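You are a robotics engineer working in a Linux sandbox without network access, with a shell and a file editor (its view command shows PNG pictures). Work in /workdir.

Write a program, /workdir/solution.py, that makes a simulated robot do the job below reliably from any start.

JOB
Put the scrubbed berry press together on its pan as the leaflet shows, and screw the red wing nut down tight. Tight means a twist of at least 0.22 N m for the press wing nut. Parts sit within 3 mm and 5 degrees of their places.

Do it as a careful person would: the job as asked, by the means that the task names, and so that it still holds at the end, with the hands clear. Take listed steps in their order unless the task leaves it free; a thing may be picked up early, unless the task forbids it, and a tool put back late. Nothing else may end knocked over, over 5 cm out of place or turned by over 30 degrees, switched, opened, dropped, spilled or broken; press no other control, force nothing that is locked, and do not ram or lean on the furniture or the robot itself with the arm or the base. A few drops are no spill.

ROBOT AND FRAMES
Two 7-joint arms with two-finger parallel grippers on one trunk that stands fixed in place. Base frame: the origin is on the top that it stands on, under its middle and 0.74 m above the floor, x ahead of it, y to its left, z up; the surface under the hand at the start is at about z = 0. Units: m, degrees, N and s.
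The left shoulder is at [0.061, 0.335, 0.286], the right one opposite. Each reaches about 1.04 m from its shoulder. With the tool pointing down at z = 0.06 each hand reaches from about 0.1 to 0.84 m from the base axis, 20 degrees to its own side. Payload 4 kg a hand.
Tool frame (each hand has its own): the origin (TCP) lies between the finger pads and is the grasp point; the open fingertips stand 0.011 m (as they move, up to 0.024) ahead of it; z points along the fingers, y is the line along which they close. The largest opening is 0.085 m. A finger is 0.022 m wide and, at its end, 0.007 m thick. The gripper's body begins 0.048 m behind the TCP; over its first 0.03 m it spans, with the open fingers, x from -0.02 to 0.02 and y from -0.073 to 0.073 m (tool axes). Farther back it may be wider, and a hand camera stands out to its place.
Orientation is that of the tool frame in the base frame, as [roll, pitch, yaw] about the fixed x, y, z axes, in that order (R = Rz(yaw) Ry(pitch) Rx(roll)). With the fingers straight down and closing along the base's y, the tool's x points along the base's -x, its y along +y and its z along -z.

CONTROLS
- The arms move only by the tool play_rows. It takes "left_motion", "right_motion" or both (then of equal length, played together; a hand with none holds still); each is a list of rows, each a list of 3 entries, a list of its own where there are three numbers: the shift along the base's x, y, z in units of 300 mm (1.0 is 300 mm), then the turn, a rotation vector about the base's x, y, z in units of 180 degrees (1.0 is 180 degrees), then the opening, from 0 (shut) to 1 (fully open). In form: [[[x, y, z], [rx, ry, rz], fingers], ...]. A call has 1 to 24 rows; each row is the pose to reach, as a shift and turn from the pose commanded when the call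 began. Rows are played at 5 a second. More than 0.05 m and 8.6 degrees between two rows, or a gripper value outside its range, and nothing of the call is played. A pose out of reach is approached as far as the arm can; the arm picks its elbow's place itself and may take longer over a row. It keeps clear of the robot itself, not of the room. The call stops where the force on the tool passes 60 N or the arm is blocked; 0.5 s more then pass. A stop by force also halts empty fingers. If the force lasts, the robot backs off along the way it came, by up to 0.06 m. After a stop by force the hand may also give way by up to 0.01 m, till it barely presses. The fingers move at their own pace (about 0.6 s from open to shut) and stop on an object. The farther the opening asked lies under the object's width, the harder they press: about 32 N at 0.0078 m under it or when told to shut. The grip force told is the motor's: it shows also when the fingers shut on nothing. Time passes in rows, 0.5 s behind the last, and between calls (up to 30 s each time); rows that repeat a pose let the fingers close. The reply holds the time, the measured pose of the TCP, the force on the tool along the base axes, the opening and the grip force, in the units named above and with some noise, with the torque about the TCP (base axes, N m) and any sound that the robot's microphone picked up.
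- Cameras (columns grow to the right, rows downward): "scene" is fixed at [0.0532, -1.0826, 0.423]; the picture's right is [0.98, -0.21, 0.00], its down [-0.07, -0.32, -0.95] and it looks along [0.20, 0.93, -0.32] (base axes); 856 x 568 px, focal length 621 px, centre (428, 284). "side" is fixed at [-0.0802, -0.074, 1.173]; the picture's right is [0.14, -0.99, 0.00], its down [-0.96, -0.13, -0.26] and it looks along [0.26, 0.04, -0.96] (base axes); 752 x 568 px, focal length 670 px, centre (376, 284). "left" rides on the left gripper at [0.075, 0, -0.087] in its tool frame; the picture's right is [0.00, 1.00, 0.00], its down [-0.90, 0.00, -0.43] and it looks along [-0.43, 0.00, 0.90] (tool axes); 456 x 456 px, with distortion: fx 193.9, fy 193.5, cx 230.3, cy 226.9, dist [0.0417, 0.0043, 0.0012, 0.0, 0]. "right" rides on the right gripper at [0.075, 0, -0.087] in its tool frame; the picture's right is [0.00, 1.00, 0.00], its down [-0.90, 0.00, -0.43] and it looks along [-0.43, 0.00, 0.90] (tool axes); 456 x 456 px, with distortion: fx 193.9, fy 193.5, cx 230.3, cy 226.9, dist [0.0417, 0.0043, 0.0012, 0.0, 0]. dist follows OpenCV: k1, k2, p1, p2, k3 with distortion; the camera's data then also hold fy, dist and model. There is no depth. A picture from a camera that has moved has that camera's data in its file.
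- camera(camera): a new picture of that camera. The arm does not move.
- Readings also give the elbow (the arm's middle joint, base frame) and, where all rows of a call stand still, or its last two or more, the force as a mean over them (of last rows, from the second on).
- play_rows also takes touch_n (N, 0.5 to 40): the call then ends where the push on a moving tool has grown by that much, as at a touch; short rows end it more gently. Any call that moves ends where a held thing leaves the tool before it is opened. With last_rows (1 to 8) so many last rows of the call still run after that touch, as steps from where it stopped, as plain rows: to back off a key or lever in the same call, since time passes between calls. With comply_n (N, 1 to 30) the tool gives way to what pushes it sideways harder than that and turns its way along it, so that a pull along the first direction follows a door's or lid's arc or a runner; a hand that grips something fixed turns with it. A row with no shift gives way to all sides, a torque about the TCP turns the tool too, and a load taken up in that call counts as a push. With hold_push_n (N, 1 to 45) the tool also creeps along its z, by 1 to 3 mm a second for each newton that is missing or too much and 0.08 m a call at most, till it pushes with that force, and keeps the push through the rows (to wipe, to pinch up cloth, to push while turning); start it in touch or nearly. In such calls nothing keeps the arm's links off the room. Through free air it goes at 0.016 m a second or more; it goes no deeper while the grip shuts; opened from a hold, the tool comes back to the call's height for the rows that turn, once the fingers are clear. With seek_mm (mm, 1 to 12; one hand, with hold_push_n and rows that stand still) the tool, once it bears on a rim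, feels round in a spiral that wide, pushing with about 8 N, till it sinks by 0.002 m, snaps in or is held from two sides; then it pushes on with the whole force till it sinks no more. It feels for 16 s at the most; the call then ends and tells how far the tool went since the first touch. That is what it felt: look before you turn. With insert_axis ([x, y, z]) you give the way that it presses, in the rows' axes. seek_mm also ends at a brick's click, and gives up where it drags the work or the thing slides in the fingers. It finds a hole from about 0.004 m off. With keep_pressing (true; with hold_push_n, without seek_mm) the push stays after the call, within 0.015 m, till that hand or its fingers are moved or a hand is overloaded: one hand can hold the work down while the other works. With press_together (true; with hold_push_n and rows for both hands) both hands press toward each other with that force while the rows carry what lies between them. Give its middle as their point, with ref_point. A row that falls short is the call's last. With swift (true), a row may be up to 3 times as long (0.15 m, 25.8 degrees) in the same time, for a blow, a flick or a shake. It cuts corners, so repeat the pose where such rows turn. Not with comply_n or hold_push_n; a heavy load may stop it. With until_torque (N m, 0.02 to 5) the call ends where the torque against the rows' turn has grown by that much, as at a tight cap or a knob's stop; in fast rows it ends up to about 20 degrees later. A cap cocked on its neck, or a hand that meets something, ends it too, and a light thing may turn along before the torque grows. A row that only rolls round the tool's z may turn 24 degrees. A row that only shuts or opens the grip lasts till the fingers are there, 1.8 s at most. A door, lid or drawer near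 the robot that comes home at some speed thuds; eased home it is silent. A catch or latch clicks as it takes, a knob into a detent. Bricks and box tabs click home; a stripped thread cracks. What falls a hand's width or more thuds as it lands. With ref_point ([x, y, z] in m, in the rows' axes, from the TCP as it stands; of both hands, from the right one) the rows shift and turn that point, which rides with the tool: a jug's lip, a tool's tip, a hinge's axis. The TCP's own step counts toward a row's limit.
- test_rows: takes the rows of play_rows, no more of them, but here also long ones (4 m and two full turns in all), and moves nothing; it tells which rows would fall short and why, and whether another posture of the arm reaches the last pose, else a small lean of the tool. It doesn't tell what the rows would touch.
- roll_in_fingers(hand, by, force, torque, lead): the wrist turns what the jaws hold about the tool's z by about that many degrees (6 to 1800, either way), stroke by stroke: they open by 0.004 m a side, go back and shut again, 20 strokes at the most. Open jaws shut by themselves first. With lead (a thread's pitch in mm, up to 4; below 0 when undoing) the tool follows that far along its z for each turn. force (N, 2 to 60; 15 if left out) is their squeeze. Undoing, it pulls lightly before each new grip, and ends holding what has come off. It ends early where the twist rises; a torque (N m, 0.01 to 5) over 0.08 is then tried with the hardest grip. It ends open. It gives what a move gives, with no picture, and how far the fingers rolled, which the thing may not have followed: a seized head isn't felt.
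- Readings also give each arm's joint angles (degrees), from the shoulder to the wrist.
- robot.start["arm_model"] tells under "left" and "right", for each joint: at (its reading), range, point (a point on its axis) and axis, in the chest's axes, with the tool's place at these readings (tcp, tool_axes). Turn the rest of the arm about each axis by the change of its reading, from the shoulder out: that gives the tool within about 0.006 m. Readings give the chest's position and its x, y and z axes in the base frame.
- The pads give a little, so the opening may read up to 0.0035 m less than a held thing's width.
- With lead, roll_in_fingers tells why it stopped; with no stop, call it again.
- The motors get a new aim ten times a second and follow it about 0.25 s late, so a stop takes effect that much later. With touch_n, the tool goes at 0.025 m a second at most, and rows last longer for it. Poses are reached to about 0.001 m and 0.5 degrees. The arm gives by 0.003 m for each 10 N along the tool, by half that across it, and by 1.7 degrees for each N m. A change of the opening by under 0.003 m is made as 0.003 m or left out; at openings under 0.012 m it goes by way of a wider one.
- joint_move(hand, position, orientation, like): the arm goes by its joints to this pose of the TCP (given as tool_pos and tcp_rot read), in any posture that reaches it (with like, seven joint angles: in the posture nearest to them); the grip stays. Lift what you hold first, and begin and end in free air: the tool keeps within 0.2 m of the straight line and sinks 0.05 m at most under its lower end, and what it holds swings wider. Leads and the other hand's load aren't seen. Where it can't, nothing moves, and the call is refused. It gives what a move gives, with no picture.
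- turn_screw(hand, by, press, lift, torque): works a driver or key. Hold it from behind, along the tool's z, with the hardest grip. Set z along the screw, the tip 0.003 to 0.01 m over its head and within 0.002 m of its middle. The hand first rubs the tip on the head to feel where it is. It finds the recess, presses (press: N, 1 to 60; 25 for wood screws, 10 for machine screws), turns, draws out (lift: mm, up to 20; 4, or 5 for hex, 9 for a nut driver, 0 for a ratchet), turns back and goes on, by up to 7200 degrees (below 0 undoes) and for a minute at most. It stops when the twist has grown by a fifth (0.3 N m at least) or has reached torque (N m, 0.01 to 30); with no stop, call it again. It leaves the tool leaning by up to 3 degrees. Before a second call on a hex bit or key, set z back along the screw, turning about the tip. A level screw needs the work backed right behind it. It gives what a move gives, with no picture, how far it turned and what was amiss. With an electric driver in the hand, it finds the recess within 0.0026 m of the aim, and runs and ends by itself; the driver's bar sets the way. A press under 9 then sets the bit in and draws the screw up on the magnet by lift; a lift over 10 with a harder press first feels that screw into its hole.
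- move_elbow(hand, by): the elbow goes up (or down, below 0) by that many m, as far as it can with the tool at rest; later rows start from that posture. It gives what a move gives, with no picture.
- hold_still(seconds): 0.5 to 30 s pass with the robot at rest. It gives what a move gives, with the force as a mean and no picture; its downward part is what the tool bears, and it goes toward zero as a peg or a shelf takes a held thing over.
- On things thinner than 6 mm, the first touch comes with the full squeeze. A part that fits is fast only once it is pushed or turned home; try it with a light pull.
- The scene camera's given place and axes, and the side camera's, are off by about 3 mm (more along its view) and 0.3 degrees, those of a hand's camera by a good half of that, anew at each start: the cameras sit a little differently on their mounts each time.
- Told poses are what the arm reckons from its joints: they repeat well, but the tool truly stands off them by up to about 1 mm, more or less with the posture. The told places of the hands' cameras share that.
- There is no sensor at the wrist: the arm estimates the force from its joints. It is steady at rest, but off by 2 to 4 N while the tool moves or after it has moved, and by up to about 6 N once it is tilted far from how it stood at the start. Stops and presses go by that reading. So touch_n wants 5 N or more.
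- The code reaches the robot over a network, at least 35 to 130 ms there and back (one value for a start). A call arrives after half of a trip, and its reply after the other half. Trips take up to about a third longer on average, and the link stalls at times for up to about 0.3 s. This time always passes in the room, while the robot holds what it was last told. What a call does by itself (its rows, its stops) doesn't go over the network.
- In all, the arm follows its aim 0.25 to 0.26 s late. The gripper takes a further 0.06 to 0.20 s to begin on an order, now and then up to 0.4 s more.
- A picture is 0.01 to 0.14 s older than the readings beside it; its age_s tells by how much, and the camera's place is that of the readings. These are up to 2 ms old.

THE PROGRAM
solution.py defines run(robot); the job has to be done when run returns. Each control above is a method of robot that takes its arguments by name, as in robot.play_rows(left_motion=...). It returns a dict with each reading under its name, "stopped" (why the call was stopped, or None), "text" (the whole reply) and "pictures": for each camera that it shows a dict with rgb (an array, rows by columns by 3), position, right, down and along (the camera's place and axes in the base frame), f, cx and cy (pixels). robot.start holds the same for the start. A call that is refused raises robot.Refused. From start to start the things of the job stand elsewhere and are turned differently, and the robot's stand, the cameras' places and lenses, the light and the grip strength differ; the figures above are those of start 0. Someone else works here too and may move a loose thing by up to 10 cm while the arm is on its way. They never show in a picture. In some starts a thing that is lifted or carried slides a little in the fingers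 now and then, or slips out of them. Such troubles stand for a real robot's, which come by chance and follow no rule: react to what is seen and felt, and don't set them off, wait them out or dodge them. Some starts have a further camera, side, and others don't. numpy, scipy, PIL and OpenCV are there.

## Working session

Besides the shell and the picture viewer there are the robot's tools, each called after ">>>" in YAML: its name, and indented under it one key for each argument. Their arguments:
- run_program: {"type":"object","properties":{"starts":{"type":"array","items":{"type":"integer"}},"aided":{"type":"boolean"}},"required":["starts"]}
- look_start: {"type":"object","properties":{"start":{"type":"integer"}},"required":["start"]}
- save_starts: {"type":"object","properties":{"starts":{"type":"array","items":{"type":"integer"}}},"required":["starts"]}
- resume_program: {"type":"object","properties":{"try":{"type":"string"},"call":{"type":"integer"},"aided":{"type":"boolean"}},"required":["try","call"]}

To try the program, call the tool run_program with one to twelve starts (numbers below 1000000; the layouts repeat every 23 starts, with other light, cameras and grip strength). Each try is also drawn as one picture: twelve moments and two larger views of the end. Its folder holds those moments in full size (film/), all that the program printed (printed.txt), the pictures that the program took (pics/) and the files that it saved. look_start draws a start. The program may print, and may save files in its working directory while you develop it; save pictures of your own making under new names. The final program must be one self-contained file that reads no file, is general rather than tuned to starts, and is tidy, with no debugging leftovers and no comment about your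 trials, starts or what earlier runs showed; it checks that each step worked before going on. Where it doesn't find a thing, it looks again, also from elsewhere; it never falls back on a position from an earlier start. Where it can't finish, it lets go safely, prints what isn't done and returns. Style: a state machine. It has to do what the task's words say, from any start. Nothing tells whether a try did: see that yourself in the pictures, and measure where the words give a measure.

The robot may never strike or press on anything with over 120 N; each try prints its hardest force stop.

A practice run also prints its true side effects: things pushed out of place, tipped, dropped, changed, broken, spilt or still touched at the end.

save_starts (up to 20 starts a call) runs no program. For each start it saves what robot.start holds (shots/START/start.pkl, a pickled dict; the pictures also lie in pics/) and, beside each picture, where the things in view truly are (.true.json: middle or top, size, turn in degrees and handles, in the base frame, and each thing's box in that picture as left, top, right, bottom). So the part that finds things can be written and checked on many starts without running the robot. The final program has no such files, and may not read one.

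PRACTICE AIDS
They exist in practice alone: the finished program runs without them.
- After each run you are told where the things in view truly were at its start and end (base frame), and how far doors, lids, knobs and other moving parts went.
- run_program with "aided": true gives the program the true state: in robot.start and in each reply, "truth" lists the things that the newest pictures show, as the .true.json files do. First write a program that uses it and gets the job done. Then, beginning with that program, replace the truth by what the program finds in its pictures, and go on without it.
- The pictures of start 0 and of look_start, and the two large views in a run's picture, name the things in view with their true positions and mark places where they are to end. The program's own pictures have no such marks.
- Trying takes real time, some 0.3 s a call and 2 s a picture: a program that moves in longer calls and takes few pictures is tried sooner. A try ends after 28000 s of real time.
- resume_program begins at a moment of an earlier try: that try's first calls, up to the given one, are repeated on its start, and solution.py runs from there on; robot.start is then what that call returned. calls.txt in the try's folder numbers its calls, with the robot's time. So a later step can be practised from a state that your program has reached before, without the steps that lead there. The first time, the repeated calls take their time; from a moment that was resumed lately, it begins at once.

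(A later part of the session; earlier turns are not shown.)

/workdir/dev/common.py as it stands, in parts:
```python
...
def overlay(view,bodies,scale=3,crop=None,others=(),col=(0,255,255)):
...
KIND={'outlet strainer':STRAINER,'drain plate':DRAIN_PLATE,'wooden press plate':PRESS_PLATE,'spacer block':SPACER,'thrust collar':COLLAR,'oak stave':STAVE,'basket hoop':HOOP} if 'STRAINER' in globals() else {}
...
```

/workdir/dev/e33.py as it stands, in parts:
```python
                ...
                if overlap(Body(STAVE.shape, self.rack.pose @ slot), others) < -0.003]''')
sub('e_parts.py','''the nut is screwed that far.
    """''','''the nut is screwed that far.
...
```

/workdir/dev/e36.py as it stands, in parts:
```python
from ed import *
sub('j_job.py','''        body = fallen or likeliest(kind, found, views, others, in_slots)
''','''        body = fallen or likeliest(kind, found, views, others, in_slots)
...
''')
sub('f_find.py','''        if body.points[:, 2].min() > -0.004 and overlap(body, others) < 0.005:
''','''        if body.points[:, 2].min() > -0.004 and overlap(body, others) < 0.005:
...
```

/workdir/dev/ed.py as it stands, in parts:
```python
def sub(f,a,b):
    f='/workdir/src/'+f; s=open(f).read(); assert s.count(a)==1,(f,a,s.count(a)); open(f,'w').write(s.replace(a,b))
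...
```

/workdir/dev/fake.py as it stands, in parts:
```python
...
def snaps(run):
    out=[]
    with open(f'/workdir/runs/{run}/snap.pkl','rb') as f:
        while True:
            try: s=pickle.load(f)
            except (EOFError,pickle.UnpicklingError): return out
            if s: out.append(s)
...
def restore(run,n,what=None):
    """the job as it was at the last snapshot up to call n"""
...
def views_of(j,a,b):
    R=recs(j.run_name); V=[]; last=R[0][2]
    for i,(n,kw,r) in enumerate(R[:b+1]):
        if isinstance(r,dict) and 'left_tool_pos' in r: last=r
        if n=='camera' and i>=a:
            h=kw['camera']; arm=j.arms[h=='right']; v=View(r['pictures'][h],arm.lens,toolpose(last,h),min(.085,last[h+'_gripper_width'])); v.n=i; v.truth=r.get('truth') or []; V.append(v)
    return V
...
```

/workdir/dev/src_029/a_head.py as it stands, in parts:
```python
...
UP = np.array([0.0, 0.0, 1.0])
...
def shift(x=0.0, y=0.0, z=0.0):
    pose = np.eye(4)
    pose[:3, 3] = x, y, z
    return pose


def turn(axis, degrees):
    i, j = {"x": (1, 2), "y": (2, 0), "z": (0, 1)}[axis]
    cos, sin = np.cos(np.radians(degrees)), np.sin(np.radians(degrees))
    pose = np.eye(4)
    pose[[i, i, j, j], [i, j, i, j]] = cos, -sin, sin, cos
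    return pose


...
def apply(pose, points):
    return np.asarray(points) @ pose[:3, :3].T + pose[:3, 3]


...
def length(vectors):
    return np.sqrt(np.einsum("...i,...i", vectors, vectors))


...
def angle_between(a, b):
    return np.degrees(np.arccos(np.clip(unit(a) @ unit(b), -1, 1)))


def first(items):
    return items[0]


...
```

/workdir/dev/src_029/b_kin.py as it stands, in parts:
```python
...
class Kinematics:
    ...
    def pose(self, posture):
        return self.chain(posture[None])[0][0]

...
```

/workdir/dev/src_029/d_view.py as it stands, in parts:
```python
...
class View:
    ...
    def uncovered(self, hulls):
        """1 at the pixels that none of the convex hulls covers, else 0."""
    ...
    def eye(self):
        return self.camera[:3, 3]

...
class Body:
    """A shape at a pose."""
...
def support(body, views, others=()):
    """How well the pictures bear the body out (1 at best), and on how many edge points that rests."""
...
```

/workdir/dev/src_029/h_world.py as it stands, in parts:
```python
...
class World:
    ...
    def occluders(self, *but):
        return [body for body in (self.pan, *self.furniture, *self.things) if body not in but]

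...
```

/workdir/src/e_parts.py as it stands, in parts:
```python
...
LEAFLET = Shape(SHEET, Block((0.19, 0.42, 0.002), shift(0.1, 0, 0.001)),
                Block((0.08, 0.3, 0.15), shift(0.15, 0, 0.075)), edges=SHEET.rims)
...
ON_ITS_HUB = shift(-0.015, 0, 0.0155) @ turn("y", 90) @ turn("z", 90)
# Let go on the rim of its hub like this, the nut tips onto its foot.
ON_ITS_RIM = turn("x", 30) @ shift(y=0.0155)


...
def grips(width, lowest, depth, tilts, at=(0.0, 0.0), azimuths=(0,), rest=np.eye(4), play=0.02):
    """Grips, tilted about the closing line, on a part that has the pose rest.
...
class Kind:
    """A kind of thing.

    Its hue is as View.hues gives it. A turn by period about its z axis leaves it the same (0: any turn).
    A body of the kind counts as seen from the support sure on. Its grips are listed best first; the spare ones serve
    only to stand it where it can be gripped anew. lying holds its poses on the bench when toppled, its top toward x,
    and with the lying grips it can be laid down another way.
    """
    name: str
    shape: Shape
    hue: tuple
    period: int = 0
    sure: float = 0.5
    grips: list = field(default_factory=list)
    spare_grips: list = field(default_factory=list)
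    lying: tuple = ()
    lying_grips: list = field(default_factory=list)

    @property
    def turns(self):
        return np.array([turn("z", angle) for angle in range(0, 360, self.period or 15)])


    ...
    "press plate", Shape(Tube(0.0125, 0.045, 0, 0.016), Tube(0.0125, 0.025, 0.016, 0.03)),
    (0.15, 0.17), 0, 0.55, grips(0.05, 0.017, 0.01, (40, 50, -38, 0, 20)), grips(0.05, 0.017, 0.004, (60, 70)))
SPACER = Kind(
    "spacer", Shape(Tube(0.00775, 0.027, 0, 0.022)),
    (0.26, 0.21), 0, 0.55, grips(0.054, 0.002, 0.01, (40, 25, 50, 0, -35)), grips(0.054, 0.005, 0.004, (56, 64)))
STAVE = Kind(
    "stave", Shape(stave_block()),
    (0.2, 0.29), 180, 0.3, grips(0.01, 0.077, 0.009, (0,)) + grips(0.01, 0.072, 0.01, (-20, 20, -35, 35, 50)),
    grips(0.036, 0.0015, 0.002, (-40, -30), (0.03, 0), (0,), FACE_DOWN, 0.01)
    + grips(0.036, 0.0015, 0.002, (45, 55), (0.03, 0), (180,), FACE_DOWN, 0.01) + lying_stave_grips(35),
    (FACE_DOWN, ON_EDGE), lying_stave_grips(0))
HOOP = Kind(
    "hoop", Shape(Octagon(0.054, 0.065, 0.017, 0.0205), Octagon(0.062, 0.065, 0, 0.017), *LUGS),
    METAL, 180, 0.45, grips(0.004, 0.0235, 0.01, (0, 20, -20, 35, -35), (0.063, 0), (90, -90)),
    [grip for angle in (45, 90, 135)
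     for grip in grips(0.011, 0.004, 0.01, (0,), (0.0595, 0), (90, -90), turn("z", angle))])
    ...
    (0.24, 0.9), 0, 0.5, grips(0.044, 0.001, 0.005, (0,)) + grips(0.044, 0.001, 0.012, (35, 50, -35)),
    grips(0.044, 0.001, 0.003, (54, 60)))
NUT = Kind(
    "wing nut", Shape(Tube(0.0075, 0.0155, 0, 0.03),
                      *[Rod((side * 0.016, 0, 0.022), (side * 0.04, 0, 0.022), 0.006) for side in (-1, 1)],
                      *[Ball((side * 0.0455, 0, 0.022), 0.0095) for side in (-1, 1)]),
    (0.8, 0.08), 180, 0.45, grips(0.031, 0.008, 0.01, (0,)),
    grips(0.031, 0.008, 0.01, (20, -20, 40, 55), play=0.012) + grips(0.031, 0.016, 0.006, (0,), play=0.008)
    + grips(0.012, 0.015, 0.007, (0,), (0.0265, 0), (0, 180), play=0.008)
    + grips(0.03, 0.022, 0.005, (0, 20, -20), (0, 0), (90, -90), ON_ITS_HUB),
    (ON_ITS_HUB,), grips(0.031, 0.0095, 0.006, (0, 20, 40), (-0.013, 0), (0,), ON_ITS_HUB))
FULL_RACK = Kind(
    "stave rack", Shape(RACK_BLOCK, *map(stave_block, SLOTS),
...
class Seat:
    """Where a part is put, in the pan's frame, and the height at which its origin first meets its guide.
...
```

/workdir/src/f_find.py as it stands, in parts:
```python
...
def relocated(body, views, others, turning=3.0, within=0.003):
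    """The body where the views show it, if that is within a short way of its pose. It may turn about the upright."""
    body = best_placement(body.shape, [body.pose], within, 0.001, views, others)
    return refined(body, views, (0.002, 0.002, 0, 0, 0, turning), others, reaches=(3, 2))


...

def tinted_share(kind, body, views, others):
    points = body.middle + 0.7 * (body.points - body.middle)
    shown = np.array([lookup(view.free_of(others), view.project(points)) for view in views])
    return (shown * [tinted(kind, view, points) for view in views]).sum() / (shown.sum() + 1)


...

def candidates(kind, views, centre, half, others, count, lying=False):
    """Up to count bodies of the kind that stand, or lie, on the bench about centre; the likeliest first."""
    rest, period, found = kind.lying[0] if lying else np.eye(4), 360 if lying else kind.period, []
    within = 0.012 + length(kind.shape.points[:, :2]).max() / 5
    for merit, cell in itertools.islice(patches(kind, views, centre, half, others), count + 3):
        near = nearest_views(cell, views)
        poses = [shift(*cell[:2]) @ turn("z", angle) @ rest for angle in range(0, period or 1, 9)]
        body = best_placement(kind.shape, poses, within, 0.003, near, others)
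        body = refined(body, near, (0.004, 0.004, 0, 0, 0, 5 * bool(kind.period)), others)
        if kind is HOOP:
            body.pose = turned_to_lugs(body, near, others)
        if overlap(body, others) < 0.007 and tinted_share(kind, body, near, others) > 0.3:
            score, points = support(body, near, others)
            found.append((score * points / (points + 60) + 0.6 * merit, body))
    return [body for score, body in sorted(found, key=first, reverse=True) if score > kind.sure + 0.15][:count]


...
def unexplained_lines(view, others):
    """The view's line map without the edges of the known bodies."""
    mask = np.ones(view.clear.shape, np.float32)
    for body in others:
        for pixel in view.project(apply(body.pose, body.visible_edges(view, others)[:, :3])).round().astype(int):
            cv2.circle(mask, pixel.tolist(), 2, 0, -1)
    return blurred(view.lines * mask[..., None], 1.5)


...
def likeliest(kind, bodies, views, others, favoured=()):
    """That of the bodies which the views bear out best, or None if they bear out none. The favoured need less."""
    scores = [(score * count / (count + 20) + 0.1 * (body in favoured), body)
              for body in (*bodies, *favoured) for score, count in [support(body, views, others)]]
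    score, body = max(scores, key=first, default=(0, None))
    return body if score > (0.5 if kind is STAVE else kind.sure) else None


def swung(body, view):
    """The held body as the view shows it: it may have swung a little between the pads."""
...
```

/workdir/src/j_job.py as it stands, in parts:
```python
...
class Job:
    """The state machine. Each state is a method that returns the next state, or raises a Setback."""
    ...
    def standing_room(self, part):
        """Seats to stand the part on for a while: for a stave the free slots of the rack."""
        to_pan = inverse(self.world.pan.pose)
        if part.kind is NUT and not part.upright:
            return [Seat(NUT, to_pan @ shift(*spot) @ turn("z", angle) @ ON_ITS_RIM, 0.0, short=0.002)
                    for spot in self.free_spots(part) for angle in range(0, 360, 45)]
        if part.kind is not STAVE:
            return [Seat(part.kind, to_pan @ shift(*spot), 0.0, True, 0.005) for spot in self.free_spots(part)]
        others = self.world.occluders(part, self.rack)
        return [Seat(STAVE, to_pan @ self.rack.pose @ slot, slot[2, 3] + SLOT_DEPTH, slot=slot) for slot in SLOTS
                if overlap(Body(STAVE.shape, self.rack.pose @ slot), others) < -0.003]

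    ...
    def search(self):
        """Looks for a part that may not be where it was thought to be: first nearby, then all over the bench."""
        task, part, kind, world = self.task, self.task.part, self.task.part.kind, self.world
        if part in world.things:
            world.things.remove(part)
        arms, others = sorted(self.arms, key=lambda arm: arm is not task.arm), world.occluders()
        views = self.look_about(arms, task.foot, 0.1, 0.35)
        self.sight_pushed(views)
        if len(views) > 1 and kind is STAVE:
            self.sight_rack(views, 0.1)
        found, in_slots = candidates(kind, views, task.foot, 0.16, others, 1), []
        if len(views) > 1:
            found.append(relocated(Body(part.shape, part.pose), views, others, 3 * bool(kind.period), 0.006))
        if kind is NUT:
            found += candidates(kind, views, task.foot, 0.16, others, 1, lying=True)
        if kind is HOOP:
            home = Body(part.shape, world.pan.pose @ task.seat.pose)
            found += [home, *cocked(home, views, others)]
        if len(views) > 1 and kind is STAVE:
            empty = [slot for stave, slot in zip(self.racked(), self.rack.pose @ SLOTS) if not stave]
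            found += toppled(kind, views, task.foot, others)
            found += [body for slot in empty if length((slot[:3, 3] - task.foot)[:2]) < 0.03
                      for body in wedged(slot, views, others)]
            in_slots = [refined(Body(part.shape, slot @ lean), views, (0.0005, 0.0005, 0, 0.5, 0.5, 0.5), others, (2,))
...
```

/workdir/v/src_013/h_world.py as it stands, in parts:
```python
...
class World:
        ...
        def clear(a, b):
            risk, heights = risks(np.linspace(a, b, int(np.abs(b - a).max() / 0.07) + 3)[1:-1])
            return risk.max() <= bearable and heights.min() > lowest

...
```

```bash
cd /workdir; cat src/c_shapes.py src/d_view.py; cat dev/t93.py; cat dev/ed.py
```

```text
# ---------------------------------------------------------------- shapes

EDGE_SPACING = 0.0025


def segment(a, b):
    """Points along an edge, each followed by the edge's direction."""
    a, b = np.asarray(a, float), np.asarray(b, float)
    count = int(np.clip(length(b - a) / EDGE_SPACING, 2, 40))
    shares = np.arange(1, count)[:, None] / count
    return np.hstack([a + shares * (b - a), np.tile(unit(b - a), (count - 1, 1))])


def circle(centre, radius, u=(1, 0, 0), v=(0, 1, 0)):
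    angles = np.linspace(0, 2 * np.pi, int(np.clip(2 * np.pi * radius / EDGE_SPACING, 28, 96)), endpoint=False)
    cos, sin = np.cos(angles)[:, None], np.sin(angles)[:, None]
    return np.hstack([centre + radius * (cos * u + sin * v), cos * v - sin * u])


def outside(*gaps):
    """The signed distance to a solid, from the signed distances to its slabs."""
    return np.sqrt(sum(np.maximum(gap, 0) ** 2 for gap in gaps)) + np.minimum(np.maximum.reduce(gaps), 0)


class Tube:
    """A round tube or disc about the z axis."""

    def __init__(self, inner, outer, bottom, top, at=(0.0, 0.0)):
        self.inner, self.outer, self.bottom, self.top, self.at = inner, outer, bottom, top, at
        self.rims = [circle(np.array([*at, z]), radius) for radius in (inner, outer) if radius for z in (bottom, top)]

    def distance(self, points):
        radius, z = np.hypot(points[..., 0] - self.at[0], points[..., 1] - self.at[1]), points[..., 2]
        across = np.maximum(radius - self.outer, self.inner - radius) if self.inner else radius - self.outer
        return outside(across, np.maximum(z - self.top, self.bottom - z))

    def edges(self, eye):
        to_eye = eye[:2] - self.at
        if length(to_eye) <= self.outer:
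            return self.rims
        sides = np.arctan2(to_eye[1], to_eye[0]) + np.array([-1, 1]) * np.arccos(self.outer / length(to_eye))
        feet = self.at + self.outer * np.column_stack([np.cos(sides), np.sin(sides)])
        return self.rims + [segment([*foot, self.bottom], [*foot, self.top]) for foot in feet]


class Octagon:
    """An eight-sided tube about the z axis, measured to its flats; one flat faces x."""

    def __init__(self, inner, outer, bottom, top):
        self.inner, self.outer, self.bottom, self.top = inner, outer, bottom, top
        half = np.tan(np.pi / 8)
        self.rims = [segment(*apply(turn("z", angle), [(flat, -half * flat, z), (flat, half * flat, z)]))
                     for flat in (inner, outer) for z in (bottom, top) for angle in range(0, 360, 45)]

    def distance(self, points):
        x, y, z = np.abs(points[..., 0]), np.abs(points[..., 1]), points[..., 2]
        flat = np.maximum(np.maximum(x, y), (x + y) / np.sqrt(2))
        return outside(np.maximum(flat - self.outer, self.inner - flat), np.maximum(z - self.top, self.bottom - z))

    def edges(self, eye):
        return self.rims


class Block:
    def __init__(self, size, pose):
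        self.half, self.to_local = np.array(size) / 2, inverse(pose)
        corners = np.array(list(itertools.product(*[sorted({-half, half}) for half in self.half])))
        self.rims = [segment(*apply(pose, [a, b]))
                     for a, b in itertools.combinations(corners, 2) if (a != b).sum() == 1]

    def distance(self, points):
        return outside(*np.moveaxis(np.abs(apply(self.to_local, points)) - self.half, -1, 0))

    def edges(self, eye):
        return self.rims


class Rod:
    def __init__(self, a, b, radius):
        self.a, self.b, self.radius = np.array(a, float), np.array(b, float), radius

    def distance(self, points):
        span = self.b - self.a
        share = np.clip((points - self.a) @ span / (span @ span), 0, 1)
        return length(points - self.a - share[..., None] * span) - self.radius

    def edges(self, eye):
        side = self.radius * unit(np.cross(self.b - self.a, eye - self.a))
        return [segment(self.a + offset, self.b + offset) for offset in (side, -side)]


class Ball:
    def __init__(self, centre, radius):
        self.centre, self.radius = np.array(centre, float), radius

    def distance(self, points):
        return length(points - self.centre) - self.radius

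    def edges(self, eye):
        _, u, v = np.linalg.svd((eye - self.centre)[None])[2]
        return [circle(self.centre, self.radius, u, v)]


class Shape:
    """A union of solids. Its edges are theirs, unless others are given."""

    def __init__(self, *solids, edges=None):
        self.solids, self.fixed_edges = solids, edges
        self.hulls = [np.vstack([edge[:, :3] for eye in 5 * np.eye(3) + 0.1 for edge in solid.edges(eye)])
                      for solid in solids]
        self.points = np.vstack(self.hulls)
        self.middle = (self.points.min(axis=0) + self.points.max(axis=0)) / 2
        self.radius = length(self.points - self.middle).max()

    def distance(self, points):
        return np.minimum.reduce([solid.distance(points) for solid in self.solids])

    def edges(self, eye):
        return self.fixed_edges or [edge for solid in self.solids for edge in solid.edges(eye)]


# ---------------------------------------------------------------- pictures and edge fitting

RAY_STEPS = np.concatenate([np.geomspace(0.001, 0.01, 6, endpoint=False), np.arange(0.01, 0.21, 0.004)])


def lookup(image, pixels):
    """The image's values at pixels of any array shape; zero outside."""
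    flat = np.ascontiguousarray(np.clip(pixels, -9, 9000), np.float32).reshape(-1, 2)
    grid = np.pad(flat, ((0, -len(flat) % 512 or 512), (0, 0))).reshape(-1, 512, 2)
    values = cv2.remap(image, grid, None, cv2.INTER_LINEAR).reshape((-1,) + image.shape[2:])
    return values[:len(flat)].reshape(pixels.shape[:-1] + image.shape[2:])


def blurred(image, sigma):
    return cv2.GaussianBlur(image, (0, 0), sigma)


def hand_outlines(opening):
    """The corners of convex pieces that cover the gripper, in the tool frame."""
    y, tip = opening / 2, fingertip(opening)
    sections = [[(0.011, y, y + 0.008, tip), (0.011, y, y + 0.014, tip - 0.038)],
                [(0.014, y + 0.001, y + 0.016, tip - 0.036), (0.02, y + 0.001, y + 0.035, tip - 0.046)],
                [(0.02, y + 0.001, y + 0.035, tip - 0.044), (0.02, 0.006, 0.08, -0.075)],
                [(0.009, 0, 0.022, -0.048), (0.016, 0, 0.035, -0.068)]]
    return [np.array([(x, side * y, z) for half, near, far, z in piece for x in (-half, half) for y in (near, far)])
            for piece in sections for side in (-1, 1)]


def camera_pose(picture):
    pose = np.eye(4)
    axes = np.column_stack([picture["right"], picture["down"], picture["along"]])
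    pose[:3, :3], pose[:3, 3] = Rotation.from_matrix(axes).as_matrix(), picture["position"]
    return pose


@dataclass
class Lens:
    """A hand camera: its place on the tool and its colour cast."""
    mount: np.ndarray
    cast: np.ndarray = field(default_factory=lambda: np.zeros(2))


class View:
    """A picture of a hand camera."""

    def __init__(self, picture, lens, tool, opening):
        self.lens, self.tool = lens, tool
        self.focal = np.array([picture["f"], picture.get("fy", picture["f"])])
        self.centre = np.array([picture["cx"], picture["cy"]]) - 0.25
        self.distortion = np.array(picture.get("dist", np.zeros(5)), float)
        self.image = blurred(picture["rgb"].astype(np.float32), 0.6)
        self.clear = self.uncovered(apply(self.tool, corners) for corners in hand_outlines(opening))
        self.lines = self._line_directions()

    def uncovered(self, hulls):
        """1 at the pixels that none of the convex hulls covers, else 0."""
        mask = np.zeros(self.image.shape[:2], np.uint8)
        mask[3:-3, 3:-3] = 1
        for corners in hulls:
            corners = corners[(corners - self.eye) @ self.camera[:3, 2] > 0.005]
            if len(corners):
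                cv2.fillConvexPoly(mask, cv2.convexHull(self.project(corners).round().astype(np.int32)), 0)
        return cv2.erode(mask, np.ones((5, 5))).astype(np.float32)

    def free_of(self, bodies):
        """1 at the pixels that show neither the hand nor any of the bodies, else 0."""
        return self.clear * self.uncovered(apply(body.pose, hull) for body in bodies for hull in body.shape.hulls)

    def _line_directions(self):
        """For each pixel the doubled angle of its gradient, as a vector that nears length 1 on a distinct edge."""
        level = blurred(self.image.mean(axis=2), 3)[..., None] + 25
        dx, dy = (cv2.Sobel(self.image, cv2.CV_32F, *order) / (8 * level) for order in ((1, 0), (0, 1)))
        doubled = blurred(np.dstack([(dx * dx - dy * dy).mean(axis=2), (2 * dx * dy).mean(axis=2)]), 0.7)
        return doubled / (length(doubled)[..., None] + 0.02 ** 2)

    @cached_property
    def busy(self):
        """For each pixel how much edge there is about it (0 to 1)."""
        return blurred(length(self.lines), 1.5)

    @cached_property
    def glints(self):
        """Near 1 about small bright spots, else 0."""
        grey = self.image.mean(axis=2)
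        ground = cv2.morphologyEx(grey, cv2.MORPH_OPEN, cv2.getStructuringElement(cv2.MORPH_ELLIPSE, (21, 21)))
        ground = np.maximum(ground, cv2.medianBlur(grey.astype(np.uint8), 41))
        return cv2.dilate(np.clip((grey / (ground + 1) - 1.05) / 0.25, 0, 1), np.ones((7, 7)))

    @cached_property
    def holes(self):
        """Near 1 on small dark dots, else 0."""
        grey = np.log(self.image.mean(axis=2) + 8)
        xx, yy, xy = (cv2.Sobel(grey, cv2.CV_32F, *order) / 4 for order in ((2, 0), (0, 2), (1, 1)))
        least_curvature = (xx + yy) / 2 - np.hypot((xx - yy) / 2, xy)
        return np.clip((least_curvature - 0.012) / 0.02, 0, 1)

    @property
    def camera(self):
        return self.tool @ self.lens.mount

    @property
    def eye(self):
        return self.camera[:3, 3]

    def project(self, points):
        camera = self.camera
        local = (points - camera[:3, 3]) @ camera[:3, :3]
        x, y = np.moveaxis(np.clip(local[..., :2] / np.maximum(local[..., 2:], 1e-4), -4, 4), -1, 0)
        k1, k2, p1, p2, k3 = self.distortion
        r2 = x * x + y * y
        radial = 1 + r2 * (k1 + r2 * (k2 + r2 * k3))
        bent = np.stack([x * radial + 2 * p1 * x * y + p2 * (r2 + 2 * x * x),
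                         y * radial + 2 * p2 * x * y + p1 * (r2 + 2 * y * y)], axis=-1)
        return bent * self.focal + self.centre

    def hues(self, points):
        """How much redder than green and how much greener than blue the points look; the table has (0, 0)."""
        return -np.diff(np.log(lookup(self.image, self.project(points)) + 8), axis=-1) - self.lens.cast

    def sees(self, points):
        return lookup(self.clear, self.project(points)) > 0.99

    def outline(self, points, directions):
        """Where edge points fall in the picture, and the edges' normals there."""
        pixels = self.project(points)
        along = unit(self.project(points + 1e-4 * directions) - pixels)
        return pixels, along[..., ::-1] * [1, -1]

    def agreement(self, pixels, normals):
        """Near 1 where the picture has an edge with that normal, about 0 on blank or cluttered ground."""
        x, y = normals[..., 0], normals[..., 1]
        found = lookup(self.lines, pixels)
        return found[..., 0] * (x * x - y * y) + found[..., 1] * 2 * x * y

    def nearest_edges(self, pixels, normals, reach):
        """How far along each normal the picture's edge lies, in pixels, and how distinct it is (0 to 1)."""
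        offsets = np.arange(-reach - 1, reach + 1.01, 0.5)
        probes = pixels[:, None] + offsets[:, None] * normals[:, None]
        along = (normals[:, ::-1] * [1, -1])[:, None]
        profile = sum(lookup(self.image, probes + step * along) for step in (-1, 0, 1)) / 3
        slope = length(profile[:, 2:] - profile[:, :-2]) / (np.sqrt(3) * (profile.mean(axis=(1, 2))[:, None] + 25))
        before, here, after, offsets = slope[:, :-2], slope[:, 1:-1], slope[:, 2:], offsets[2:-2]
        merit = ((here >= before) & (here > after)) * here / (here + 0.06) * np.exp(-(offsets / reach) ** 2)
        best = np.arange(len(pixels)), merit.argmax(axis=1)
        before, here, after = before[best], here[best], after[best]
        fine = np.clip(0.25 * (before - after) / np.minimum(before + after - 2 * here, -1e-9), -0.25, 0.25)
        return offsets[best[1]] + fine, (merit[best] > 0) * here ** 2 / (here ** 2 + 0.025 ** 2)


@dataclass(eq=False)
class Body:
    """A shape at a pose."""
    shape: Shape
    pose: np.ndarray

    @property
    def middle(self):
        return apply(self.pose, self.shape.middle)

    @property
    def points(self):
        return apply(self.pose, self.shape.points)

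    @property
    def upright(self):
        return angle_between(self.pose[:3, 2], UP) < 4

    def distance(self, points, within=np.inf):
        """The signed distance to the body; where that is surely over within, only a lower bound."""
        distances = length(points - self.middle) - self.shape.radius
        near = distances < within
        if near.any():
            distances[near] = self.shape.distance(apply(inverse(self.pose), points[near]))
        return distances

    def visible_edges(self, view, others=(), masked=True):
        """The edge points that the view can tell apart, with their directions, in the body's own frame."""
        eye = view.eye
        curves = self.shape.edges(apply(inverse(self.pose), eye))
        edges, owner = np.vstack(curves), np.repeat(np.arange(len(curves)), [len(curve) for curve in curves])
        points = apply(self.pose, edges[:, :3])
        keep = np.flatnonzero(view.sees(points) | (not masked))
        for body in (self, *others):
            to_eye = eye - points[keep]
            rays = points[keep, None] + RAY_STEPS[:, None] * unit(to_eye)[:, None]
            depth = -0.0002 if body is self else np.minimum(RAY_STEPS / 4 - 0.001, 0.0015)
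            blocked = (body.distance(rays, 0.002) < depth) & (RAY_STEPS < length(to_eye)[:, None])
            keep = keep[~blocked.any(axis=1)]
        edges, owner, points = edges[keep], owner[keep], points[keep]
        pixels, normals = view.outline(points, edges[:, 3:] @ self.pose[:3, :3].T)
        a, b = cKDTree(pixels).query_pairs(4.0, output_type="ndarray").T
        merging = ((owner[a] != owner[b]) & (np.abs((normals[a] * normals[b]).sum(1)) > 0.9)
                   & (np.abs(((pixels[a] - pixels[b]) * normals[a]).sum(1)) < 2.0))
        ranges = length(points - eye)
        return np.delete(edges, np.where(ranges[a] > ranges[b], a, b)[merging], axis=0)


def fit_edges(sightings, place, spread, reaches):
    """The parameters, near zero by about their spread, that lay a body's edges onto the pictures' edges.

    sightings holds pairs of a view and the edges to be found in it. place(parameters, view) gives the body's
    pose for that view, and reaches tells for each round how many pixels away an edge is looked for.
    """
    spread = np.array(spread, float)
    sightings = [(view, edges) for view, edges in sightings if len(edges)]
    values = np.zeros(len(spread))
    for reach in reaches if sightings else ():
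        slopes, offsets, weights = [], [], []
        for view, edges in sightings:
            pose = place(values * spread, view)
            pixels, normals = view.outline(apply(pose, edges[:, :3]), edges[:, 3:] @ pose[:3, :3].T)
            offset, weight = view.nearest_edges(pixels, normals, reach)
            moved = [view.project(apply(place((values + step) * spread, view), edges[:, :3]))
                     for step in 0.01 * np.eye(len(spread))]
            slopes.append(((np.array(moved) - pixels) * normals).sum(axis=2).T / 0.01)
            offsets.append(offset)
            weights.append(weight * (lookup(view.clear, pixels) > 0.99))
        slopes, offsets, weights = np.vstack(slopes), np.concatenate(offsets), np.concatenate(weights)
        step = np.zeros(len(spread))
        for scale in (reach, reach / 2, reach / 3, reach / 3):
            weighted = slopes.T * (weights / (1 + ((offsets - slopes @ step) / scale) ** 2) ** 2)
            step = np.linalg.solve(weighted @ slopes + np.eye(len(spread)), weighted @ offsets - values)
        values += step
    return values * spread


def support(body, views, others=()):
    """How well the pictures bear the body out (1 at best), and on how many edge points that rests."""
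    scores = [np.zeros(0)]
    for view in views:
        edges = body.visible_edges(view, others)
        scores.append(view.agreement(*view.outline(apply(body.pose, edges[:, :3]), edges[:, 3:] @ body.pose[:3, :3].T)))
    scores = np.concatenate(scores)
    return scores.sum() / (len(scores) + 5), len(scores)


def refined(body, views, spread, others=(), reaches=(4, 3, 2), axes=np.eye(3)):
    """The body moved onto its edges in the pictures; spread says how far it may shift and turn on each of the axes."""
    spread = np.array(spread, float)
    free = np.flatnonzero(spread)
    for rounds in (reaches, (2, 1.5, 1.5)):
        start = body.pose @ shift(*body.shape.middle)

        def place(values, _view=None):
            change = np.zeros(6)
            change[free] = values
            return nudged(start, (change.reshape(2, 3) @ axes.T).ravel()) @ shift(*-body.shape.middle)

        sightings = [(view, body.visible_edges(view, others)) for view in views]
        body = Body(body.shape, place(fit_edges(sightings, place, spread[free], rounds)))
    return body
"""perched() on logged searches: RUN[@N]..."""
from fake import *
ims=[]
for arg in sys.argv[1:]:
  for d in sorted(glob.glob('/workdir/runs/'+arg.split('@')[0])):
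    run=d.split('/')[-1]
    if not os.path.exists(d+'/log.pkl'): continue
    S=snaps(run)
    for i,(a,b) in enumerate(zip(S,S[1:]+[dict(n=9999)])):
        if a['what']!='search' or not a['task'] or a['parts'][a['task']['part']][0] in('stave',): continue
        if ('@' in arg and not a['n']<=int(arg.split('@')[1])<=b['n']) or ('@' not in arg and S[i-1]['what']=='search'): continue
        j=restore(run,a['n'],'search'); V=views_of(j,a['n']+1,b['n'])[:4]; p=j.task.part; k=p.kind
        if len(V)<2: continue
        O=j.world.occluders(p); t=time.time(); F=list(perched(k,V,j.task.foot,O)); dt=time.time()-t
        C=candidates(k,V,j.task.foot,.16,O,1); K=[q.middle for q in j.parts if q.kind is k and q is not p]+[np.full(3,9.)]
        T=list({tuple(x['centre']):x for v in V for x in v.truth if KIND[x['name']] is k}.values()); tr=max(T,key=lambda x:length(np.array(x['centre'])-K).min()) if T else None
        f=lambda b:'%.2f/%d t%d e%s'%(*support(b,V,O),angle_between(b.pose[:3,2],UP),round(1e3*length(b.middle-tr['centre']),1) if tr else '?')
        best=max(F,key=lambda b:support(b,V,O)[0],default=None)
        print(run[:3]+run[9:],a['n'],k.name[:6],tr and (round(tr['centre'][2],3),tr['tilt']),'bench',[f(b) for b in C],'perched',best and f(best),round(dt),flush=True)
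        if '@' in arg: ims+=[overlay(v,[best or Body(k.shape,shift(*(tr['centre'] if tr else j.task.foot)))],3,150,O) for v in V]+[np.zeros((450,450,3),np.uint8)]*(4-len(V))
if ims: cv2.imwrite('/workdir/v/o.png',cv2.resize(np.vstack([np.hstack(ims[i:i+4]) for i in range(0,len(ims),4)]),None,fx=.8,fy=.8,interpolation=cv2.INTER_AREA)[...,::-1])
def sub(f,a,b):
    f='/workdir/src/'+f; s=open(f).read(); assert s.count(a)==1,(f,a,s.count(a)); open(f,'w').write(s.replace(a,b))
def between(f,a,b,new):
    f='/workdir/src/'+f; s=open(f).read(); i=s.index(a); j=s.index(b,i) if b else len(s); open(f,'w').write(s[:i]+new+s[j:])
```

```bash
cd /workdir/dev; rm -rf src_032; cp -r ../src src_032; python3 - <<'EOF'
from ed import *
sub('e_parts.py','''# Let go on the rim of its hub like this, the nut tips onto its foot.
ON_ITS_RIM = turn("x", 30) @ shift(y=0.0155)
''','''UPSIDE_DOWN = shift(z=0.0315) @ turn("x", 180)
# Let go on the rim of its hub or on the end of a wing like this, the nut tips onto its foot.
ON_ITS_RIM = turn("x", 30) @ shift(y=0.0155)
ON_ITS_WING = shift(z=0.0095) @ turn("y", 62) @ shift(-0.0455, 0, -0.022)


def rolling(radius, thickness):
    """The pose of a disc that stands on its edge."""
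    return shift(-thickness / 2, 0, radius) @ turn("y", 90)
''')
sub('e_parts.py','''    only to stand it where it can be gripped anew. lying holds its poses on the bench when toppled, its top toward x,
    and with the lying grips it can be laid down another way.
''','''    only to stand it where it can be gripped anew. lying holds its poses on the bench when toppled, its top toward x,
    and with the lying grips it can be laid down another way. After a fall it is also looked for in the poses fallen.
''')
sub('e_parts.py','''    lying_grips: list = field(default_factory=list)

''','''    lying_grips: list = field(default_factory=list)
    fallen: tuple = ()

''')
sub('e_parts.py','''grips(0.05, 0.017, 0.004, (60, 70)))''','''grips(0.05, 0.017, 0.004, (60, 70)),
    fallen=(rolling(0.045, 0.016),))''')
sub('e_parts.py','''grips(0.054, 0.005, 0.004, (56, 64)))''','''grips(0.054, 0.005, 0.004, (56, 64)),
    fallen=(rolling(0.027, 0.022),))''')
sub('e_parts.py','''    grips(0.044, 0.001, 0.003, (54, 60)))''','''    grips(0.044, 0.001, 0.003, (54, 60)), fallen=(rolling(0.022, 0.01),))''')
sub('e_parts.py','''    + grips(0.03, 0.022, 0.005, (0, 20, -20), (0, 0), (90, -90), ON_ITS_HUB),
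    (ON_ITS_HUB,), grips(0.031, 0.0095, 0.006, (0, 20, 40), (-0.013, 0), (0,), ON_ITS_HUB))''','''    + grips(0.03, 0.022, 0.005, (0, 20, -20), (0, 0), (90, -90), ON_ITS_HUB)
    + grips(0.031, 0.008, 0.007, (58, 48), rest=UPSIDE_DOWN, play=0.012),
    (ON_ITS_HUB,), grips(0.031, 0.0095, 0.006, (0, 20, 40), (-0.013, 0), (0,), ON_ITS_HUB), (ON_ITS_HUB, UPSIDE_DOWN))''')
sub('f_find.py','''def candidates(kind, views, centre, half, others, count, lying=False):
    """Up to count bodies of the kind that stand, or lie, on the bench about centre; the likeliest first."""
    rest, period, found = kind.lying[0] if lying else np.eye(4), 360 if lying else kind.period, []
''','''def candidates(kind, views, centre, half, others, count, rest=np.eye(4)):
    """Up to count bodies of the kind on the bench about centre, in the pose rest; the likeliest first."""
    period, found = kind.period if abs(rest[2, 2]) > 0.5 else 360, []
''')
sub('f_find.py','''(0.004, 0.004, 0, 0, 0, 5 * bool(kind.period)), others)
        if kind is HOOP:''','''(0.004, 0.004, 0, 0, 0, 5 * bool(period)), others)
        if kind is HOOP:''')
sub('f_find.py','''    """The view's line map without the edges of the known bodies."""
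    mask = np.ones(view.clear.shape, np.float32)
''','''    """The view's line map without the edges of the known bodies and the drawings on the leaflet."""
    mask = view.uncovered(apply(body.pose, body.shape.hulls[0]) for body in others if body.shape is LEAFLET)
''')
sub('j_job.py','''        if part.kind is NUT and not part.upright:
            return [Seat(NUT, to_pan @ shift(*spot) @ turn("z", angle) @ ON_ITS_RIM, 0.0, short=0.002)
''','''        if part.kind is NUT and not part.upright:
            tipped = ON_ITS_WING if part.pose[2, 2] < -0.5 else ON_ITS_RIM
            return [Seat(NUT, to_pan @ shift(*spot) @ turn("z", angle) @ tipped, tipped[2, 3], short=0.002)
''')
sub('j_job.py','''        found, in_slots = candidates(kind, views, task.foot, 0.16, others, 1), []
        if len(views) > 1:
            found.append(relocated(Body(part.shape, part.pose), views, others, 3 * bool(kind.period), 0.006))
        if kind is NUT:
            found += candidates(kind, views, task.foot, 0.16, others, 1, lying=True)
''','''        in_slots, found = [], [body for rest in (np.eye(4), *kind.fallen)
                               for body in candidates(kind, views, task.foot, 0.16, others, 1, rest)]
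        if len(views) > 1:
            found.append(relocated(Body(part.shape, part.pose), views, others, 3 * bool(kind.period), 0.006))
''')
EOF
cat > t96.py <<'EOF'
"""replays Job.search on logged views: RUN[@N]... ; prints each hypothesis (support, tint) and the result"""
from fake import *
import common
G=common.__dict__; ims=[]; _lk=G['likeliest']
ONLY=os.environ.get('K'); ALL=os.environ.get('ALL')
for arg in sys.argv[1:]:
  for d in sorted(glob.glob('/workdir/runs/'+arg.split('@')[0])):
    run=d.split('/')[-1]
    if not os.path.exists(d+'/log.pkl') or not os.path.exists(d+'/snap.pkl'): continue
    S=snaps(run); seen=[]
    for i,(a,b) in enumerate(zip(S,S[1:]+[dict(n=9999)])):
        if a['what']!='search' or not a['task']: continue
        name=a['parts'][a['task']['part']][0]
        if (ONLY and ONLY not in name) or (not ONLY and name in('stave','strainer')): continue
        if '@' in arg and not a['n']<int(arg.split('@')[1])<=b['n']: continue
        key=(name,tuple(np.round(a['task']['foot'][:2],2)))
        if '@' not in arg and (key in seen or (not ALL and sum(s[0]==name for s in seen)>2)): continue
        seen.append(key)
        j=restore(run,a['n'],'search'); V=views_of(j,a['n']+1,b['n'])[:4]; p=j.task.part; k=p.kind
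        if len(V)<2: continue
        j.look_about=lambda *x: V; j.other_place=lambda *x: j.task.foot; j.fallen_strainer=lambda *x: None
        j.active=j.active or j.task.arm
        K=[q.middle for q in j.parts if q.kind is k and q is not p]+[np.full(3,9.)]
        T=list({tuple(x['centre']):x for v in V for x in v.truth if KIND.get(x['name']) is k}.values()); tr=max(T,key=lambda x:length(np.array(x['centre'])-K).min()) if T else None
        log=[]
        def lk(kind,bodies,views,others,fav=()):
            bodies=list(bodies); log.extend((x,others) for x in bodies); return _lk(kind,bodies,views,others,fav)
        G['likeliest']=lk; t=time.time()
        try: j.search(); res=p
        except Setback: res=None
        G['likeliest']=_lk; dt=time.time()-t
        O=j.world.occluders(p)
        f=lambda b:'%.2f/%d c%.2f t%d e%s'%(*support(b,V,O),tinted_share(k,b,V,()),angle_between(b.pose[:3,2],UP),round(1e3*length(b.middle-tr['centre'])) if tr else '?')
        rest=sorted((x for x,_ in log if not res or length(x.middle-res.middle)>.006 or abs(x.pose[2,2]-res.pose[2,2])>.5),key=lambda x:-support(x,V,O)[0])
        print(run[1:3],run[9:],a['n'],k.name[:5],tr and (round(tr['centre'][2]*1e3),tr['tilt'],round(length((tr['centre']-j.task.foot)[:2]),2)),'=>',res and f(res),'| next',rest and f(rest[0]),'%ds'%dt,flush=True)
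        if '@' in arg: ims+=[overlay(v,[res or Body(k.shape,shift(*(tr['centre'] if tr else j.task.foot)))],3,150,O) for v in V]+[np.zeros((450,450,3),np.uint8)]*(4-len(V))
if ims: cv2.imwrite('/workdir/v/o.png',cv2.resize(np.vstack([np.hstack(ims[i:i+4]) for i in range(0,len(ims),4)]),None,fx=.7,fy=.7,interpolation=cv2.INTER_AREA)[...,::-1])
EOF
(timeout 560 python3 t96.py '032_start7[4-9]' > /tmp/a.txt 2>&1 &  timeout 560 python3 t96.py '032_start8*' > /tmp/b.txt 2>&1; wait); cat /tmp/a.txt /tmp/b.txt
```

```text
32 74 79 drain (23, 17, np.float64(0.01)) => 0.91/543 c0.64 t17 e1 | next 0.65/463 c0.68 t0 e14 5s
32 74 147 space (11, 0, np.float64(0.05)) => 0.82/466 c0.93 t0 e0 | next 0.21/449 c0.95 t90 e17 4s
32 74 227 space (77, 27, np.float64(0.01)) => 0.80/480 c0.90 t29 e1 | next 0.39/268 c0.57 t0 e117 4s
32 74 488 hoop (44, 0, np.float64(0.01)) => 0.76/1398 c0.13 t0 e1 | next 0.45/1407 c0.21 t0 e18 29s
32 74 575 wing  None => None | next 0.10/371 c0.00 t0 e? 15s
32 74 585 wing  None => None | next 0.44/303 c0.00 t46 e? 16s
32 74 615 wing  None => 0.73/317 c0.86 t180 e? | next 0.55/327 c0.81 t1 e? 9s
32 75 76 drain (10, 0, np.float64(0.08)) => 0.61/528 c0.90 t0 e1 | next 0.04/526 c1.00 t0 e87 4s
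32 75 99 drain (10, 0, np.float64(0.3)) => 0.62/143 c0.05 t12 e431 | next 0.53/304 c0.06 t0 e430 4s
32 75 109 drain (10, 0, np.float64(0.43)) => None | next 0.43/124 c0.05 t12 e434 4s
32 75 199 press (15, 0, np.float64(0.01)) => 0.93/764 c0.88 t0 e1 | next 0.25/232 c0.00 t0 e351 13s
32 75 554 hoop (34, 10, np.float64(0.0)) => 0.71/1461 c0.83 t10 e1 | next 0.55/1314 c0.83 t0 e12 28s
32 75 633 wing  None => 0.78/631 c0.72 t180 e? | next 0.70/637 c0.72 t1 e? 21s
32 76 81 drain (10, 0, np.float64(0.0)) => 0.71/525 c0.96 t0 e1 | next [] 4s
32 76 163 space (11, 0, np.float64(0.06)) => 0.83/462 c0.95 t0 e1 | next 0.06/470 c0.00 t0 e59 4s
32 76 185 space (11, 0, np.float64(0.14)) => 0.86/459 c0.93 t0 e1 | next 0.47/296 c0.41 t0 e281 4s
32 76 235 space (15, 8, np.float64(0.11)) => 0.77/407 c0.93 t0 e4 | next 0.38/280 c0.59 t0 e172 7s
32 76 526 hoop (35, 11, np.float64(0.03)) => 0.69/1541 c0.76 t11 e2 | next 0.57/1435 c0.76 t2 e6 24s
32 76 572 colla (5, 0, np.float64(0.21)) => None | next 0.34/321 c0.00 t0 e366 2s
32 76 603 colla (5, 0, np.float64(0.0)) => 0.91/332 c0.69 t0 e1 | next 0.43/34 c0.00 t0 e367 3s
32 77 135 press (15, 0, np.float64(0.01)) => 0.91/797 c0.88 t0 e1 | next [] 12s
32 77 168 press (35, 29, np.float64(0.02)) => 0.85/954 c0.91 t29 e1 | next 0.53/392 c0.00 t0 e188 13s
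32 77 273 space (75, 159, np.float64(0.02)) => 0.84/472 c0.86 t19 e1 | next 0.43/290 c0.53 t0 e106 3s
32 77 692 colla (68, 21, np.float64(0.03)) => 0.89/295 c0.77 t22 e1 | next 0.34/226 c0.00 t0 e123 3s
32 77 702 colla (68, 21, np.float64(0.0)) => 0.88/263 c0.78 t22 e2 | next [] 3s
32 77 811 wing  None => None | next 0.11/313 c0.00 t0 e? 17s
32 77 841 wing  None => 0.73/523 c0.78 t90 e? | next 0.00/0 c0.00 t0 e? 18s
32 77 877 wing  None => 0.79/641 c0.86 t0 e? | next 0.68/632 c0.86 t180 e? 19s
32 78 83 drain (10, 0, np.float64(0.11)) => 0.71/530 c0.86 t0 e1 | next 0.49/334 c0.08 t0 e228 4s
32 78 129 press (15, 0, np.float64(0.06)) => 0.89/865 c0.89 t0 e0 | next -0.10/795 c0.18 t0 e60 12s
32 78 161 press (45, 90, np.float64(0.11)) => 0.66/806 c0.89 t90 e1 | next 0.51/722 c0.01 t0 e221 11s
32 78 191 press (45, 90, np.float64(0.01)) => 0.68/790 c0.92 t90 e1 | next 0.42/547 c0.00 t0 e221 10s
32 79 114 press (-695, 90, np.float64(2.85)) => None | next 0.49/749 c0.00 t0 e3040 3s
32 79 145 press (-695, 90, np.float64(2.62)) => None | next 0.53/726 c0.00 t0 e2732 3s
32 80 85 drain (12, 171, np.float64(0.31)) => 0.60/269 c0.14 t0 e433 | next 0.33/58 c0.08 t9 e434 4s
32 80 99 drain (12, 171, np.float64(0.43)) => 0.59/334 c0.09 t0 e435 | next [] 4s
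32 80 240 space (11, 0, np.float64(0.01)) => 0.79/472 c0.96 t0 e1 | next [] 3s
32 80 266 space (11, 180, np.float64(0.11)) => 0.80/463 c0.92 t0 e1 | next 0.31/292 c0.63 t0 e266 4s
32 80 550 hoop (22, 180, np.float64(0.09)) => 0.48/1390 c1.00 t0 e4 | next 0.57/1373 c1.00 t8 e14 32s
32 80 565 hoop (22, 180, np.float64(0.0)) => 0.53/1423 c1.00 t0 e1 | next 0.60/1416 c1.00 t4 e9 29s
32 81 161 space None => 0.87/461 c0.88 t0 e? | next 0.44/366 c0.49 t0 e? 4s
32 81 210 space (11, 180, np.float64(0.03)) => 0.86/440 c0.86 t0 e1 | next 0.20/404 c0.60 t0 e200 5s
32 81 510 colla None => 0.91/360 c0.75 t0 e? | next 0.00/0 c0.00 t0 e? 3s
32 81 561 wing  None => 0.82/557 c0.65 t180 e? | next 0.71/564 c0.64 t4 e? 22s
32 82 80 drain (10, 0, np.float64(0.12)) => 0.81/581 c0.88 t0 e1 | next 0.55/380 c0.09 t0 e253 4s
32 82 153 space (26, 138, np.float64(0.09)) => 0.70/500 c0.96 t42 e0 | next 0.43/272 c0.42 t0 e206 7s
32 82 219 space (27, 90, np.float64(0.13)) => 0.73/337 c0.94 t90 e0 | next 0.68/377 c0.08 t52 e124 4s
32 82 238 space (27, 90, np.float64(0.13)) => 0.71/430 c0.94 t90 e0 | next 0.67/355 c0.06 t52 e126 3s
32 83 107 press (26, 14, np.float64(0.01)) => 0.87/886 c0.86 t14 e2 | next 0.69/760 c0.87 t0 e11 12s
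32 83 182 space (27, 90, np.float64(0.02)) => None | next 0.55/334 c0.81 t90 e1 4s
32 83 221 space (27, 90, np.float64(0.14)) => 0.75/137 c0.08 t47 e131 | next 0.63/429 c0.89 t90 e1 4s
32 83 239 space (27, 90, np.float64(0.14)) => 0.78/130 c0.10 t47 e131 | next 0.67/421 c0.86 t90 e1 4s
32 84 100 drain (10, 0, np.float64(0.02)) => 0.74/480 c0.88 t0 e2 | next 0.42/249 c0.01 t0 e179 4s
32 84 203 space (11, 0, np.float64(0.03)) => 0.85/467 c0.93 t0 e1 | next 0.40/474 c0.63 t0 e18 4s
32 84 253 space (75, 158, np.float64(0.02)) => 0.84/475 c0.86 t21 e1 | next 0.38/305 c0.54 t0 e95 3s
32 84 547 hoop (33, 10, np.float64(0.05)) => 0.77/1472 c0.82 t10 e2 | next 0.63/1412 c0.81 t0 e11 29s
32 84 616 wing  None => 0.80/639 c0.87 t0 e? | next 0.62/626 c0.84 t180 e? 18s
32 84 657 wing  None => None | next 0.15/340 c0.00 t12 e? 15s
32 84 667 wing  None => 0.48/332 c0.00 t53 e? | next [] 17s
32 85 82 drain (79, 172, np.float64(0.07)) => 0.69/569 c0.55 t8 e15 | next 0.04/299 c0.37 t0 e63 4s
32 85 100 drain (79, 172, np.float64(0.0)) => 0.65/631 c0.55 t8 e16 | next [] 4s
```

```bash
cd /workdir/dev; python3 - <<'EOF'
from ed import *
sub('f_find.py','''    """That of the bodies which the views bear out best, or None if they bear out none. The favoured need less."""
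    scores = [(score * count / (count + 20) + 0.1 * (body in favoured), body)
              for body in (*bodies, *favoured) for score, count in [support(body, views, others)]]
''','''    """That of the bodies which the views bear out best, or None if they bear out none. The favoured need less.

    The colour has to be right too, save for the thin kinds.
    """
    scores = [(score * count / (count + 20) + 0.1 * (body in favoured), body) for body in (*bodies, *favoured)
              if kind in (STAVE, HOOP) or tinted_share(kind, body, views) > 0.3
              for score, count in [support(body, views, others)]]
''')
sub('f_find.py','def tinted_share(kind, body, views, others):','def tinted_share(kind, body, views, others=()):')
EOF
sed -i 's/round(length((tr\[.centre.\]-j.task.foot)\[:2\]),2))/float(round(length((tr["centre"]-j.task.foot)[:2]),2)))/' t96.py
(timeout 570 python3 t96.py '031_*' '026_*' '028_*' > /tmp/a.txt 2>&1 &  (K=strainer timeout 250 python3 t96.py '022_*' '023_*' '026_*' '031_*';  K=wing timeout 320 python3 t96.py '024_*' '025_*') > /tmp/b.txt 2>&1; wait); awk '{print}' /tmp/a.txt | cut -c1-110 | grep -v "=> 0\.[6-9][0-9]/[0-9]* c0\.[6-9][0-9] t0 e[012] "; echo; wc -l /tmp/a.txt; cut -c1-110 /tmp/b.txt
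```

```text
31 63 483 wing  None => 0.81/624 c0.88 t0 e? | next 0.65/610 c0.86 t180 e? 19s
31 71 603 wing  None => 0.76/636 c0.84 t0 e? | next 0.68/628 c0.81 t180 e? 20s
31 73 448 hoop (36, 13, 0.02) => 0.80/1515 c0.61 t13 e1 | next 0.58/1357 c0.58 t0 e14 29s
31 73 466 hoop (36, 13, 0.0) => 0.75/1472 c0.59 t13 e1 | next 0.58/1366 c0.57 t0 e14 29s
31 73 494 hoop (36, 13, 0.01) => 0.80/1446 c0.60 t13 e1 | next 0.62/1408 c0.61 t6 e8 28s
26 37 586 wing  None => 0.71/442 c0.78 t90 e? | next 0.00/631 c0.00 t0 e? 20s
26 37 625 wing  None => 0.84/646 c0.65 t0 e? | next 0.00/292 c0.00 t29 e? 20s
28 50 753 hoop (163, 8, 0.0) => 0.80/1493 c0.02 t7 e1 | next 0.59/1513 c0.03 t8 e6 28s
28 55 859 hoop (165, 10, 0.0) => 0.82/1371 c0.04 t9 e1 | next 0.58/1417 c0.06 t11 e6 29s
28 55 910 hoop (155, 1, 0.0) => 0.79/1575 c0.01 t0 e1 | next 0.56/1593 c0.02 t5 e8 31s

34 /tmp/a.txt
22 22 48 strai (14, 96, 0.08) => None | next 0.33/153 c0.98 t0 e12 0s
22 9 47 strai (14, 96, 0.04) => None | next 0.02/149 c1.00 t0 e41 0s
26 42 43 strai (18, 0, 0.01) => 0.37/150 c1.00 t0 e2 | next [] 1s
31 65 44 strai (18, 0, 0.01) => 0.44/150 c1.00 t0 e2 | next [] 1s
31 68 44 strai (18, 0, 0.06) => None | next 0.01/149 c1.00 t0 e47 0s
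31 68 82 strai (18, 0, 0.03) => None | next 0.03/149 c1.00 t0 e51 0s
31 68 121 strai (18, 0, 0.34) => None | next 0.03/39 c0.99 t0 e50 0s
31 71 45 strai (18, 0, 0.06) => 0.47/166 c1.00 t0 e2 | next 0.02/162 c1.00 t0 e55 0s
24 0 43 wing  None => 0.82/600 c0.67 t0 e? | next 0.63/581 c0.65 t180 e? 20s
24 0 64 wing  None => 0.73/527 c0.73 t90 e? | next 0.15/632 c0.28 t0 e? 20s
24 0 98 wing  None => None | next 0.27/198 c0.00 t49 e? 27s
24 12 49 wing  None => 0.76/543 c0.73 t90 e? | next 0.03/632 c0.00 t0 e? 21s
24 12 84 wing  None => None | next 0.26/129 c0.00 t19 e? 25s
24 12 113 wing  None => None | next 0.02/267 c0.05 t0 e? 17s
24 19 83 wing  None => 0.80/635 c0.80 t0 e? | next 0.64/618 c0.78 t180 e? 20s
24 19 104 wing  None => 0.75/533 c0.73 t90 e? | next 0.11/629 c0.12 t0 e? 19s
24 19 127 wing  None => 0.83/519 c0.63 t180 e? | next 0.70/528 c0.63 t0 e? 18s
24 35 50 wing  None => 0.75/535 c0.71 t90 e? | next 0.15/635 c0.39 t0 e? 21s
24 35 87 wing  None => None | next 0.24/70 c0.00 t40 e? 21s
24 35 116 wing  None => None | next 0.19/179 c0.38 t48 e? 25s
24 6 51 wing  None => 0.76/578 c0.81 t90 e? | next 0.02/635 c0.00 t0 e? 21s
24 6 88 wing  None => None | next 0.22/241 c0.00 t54 e? 25s
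```

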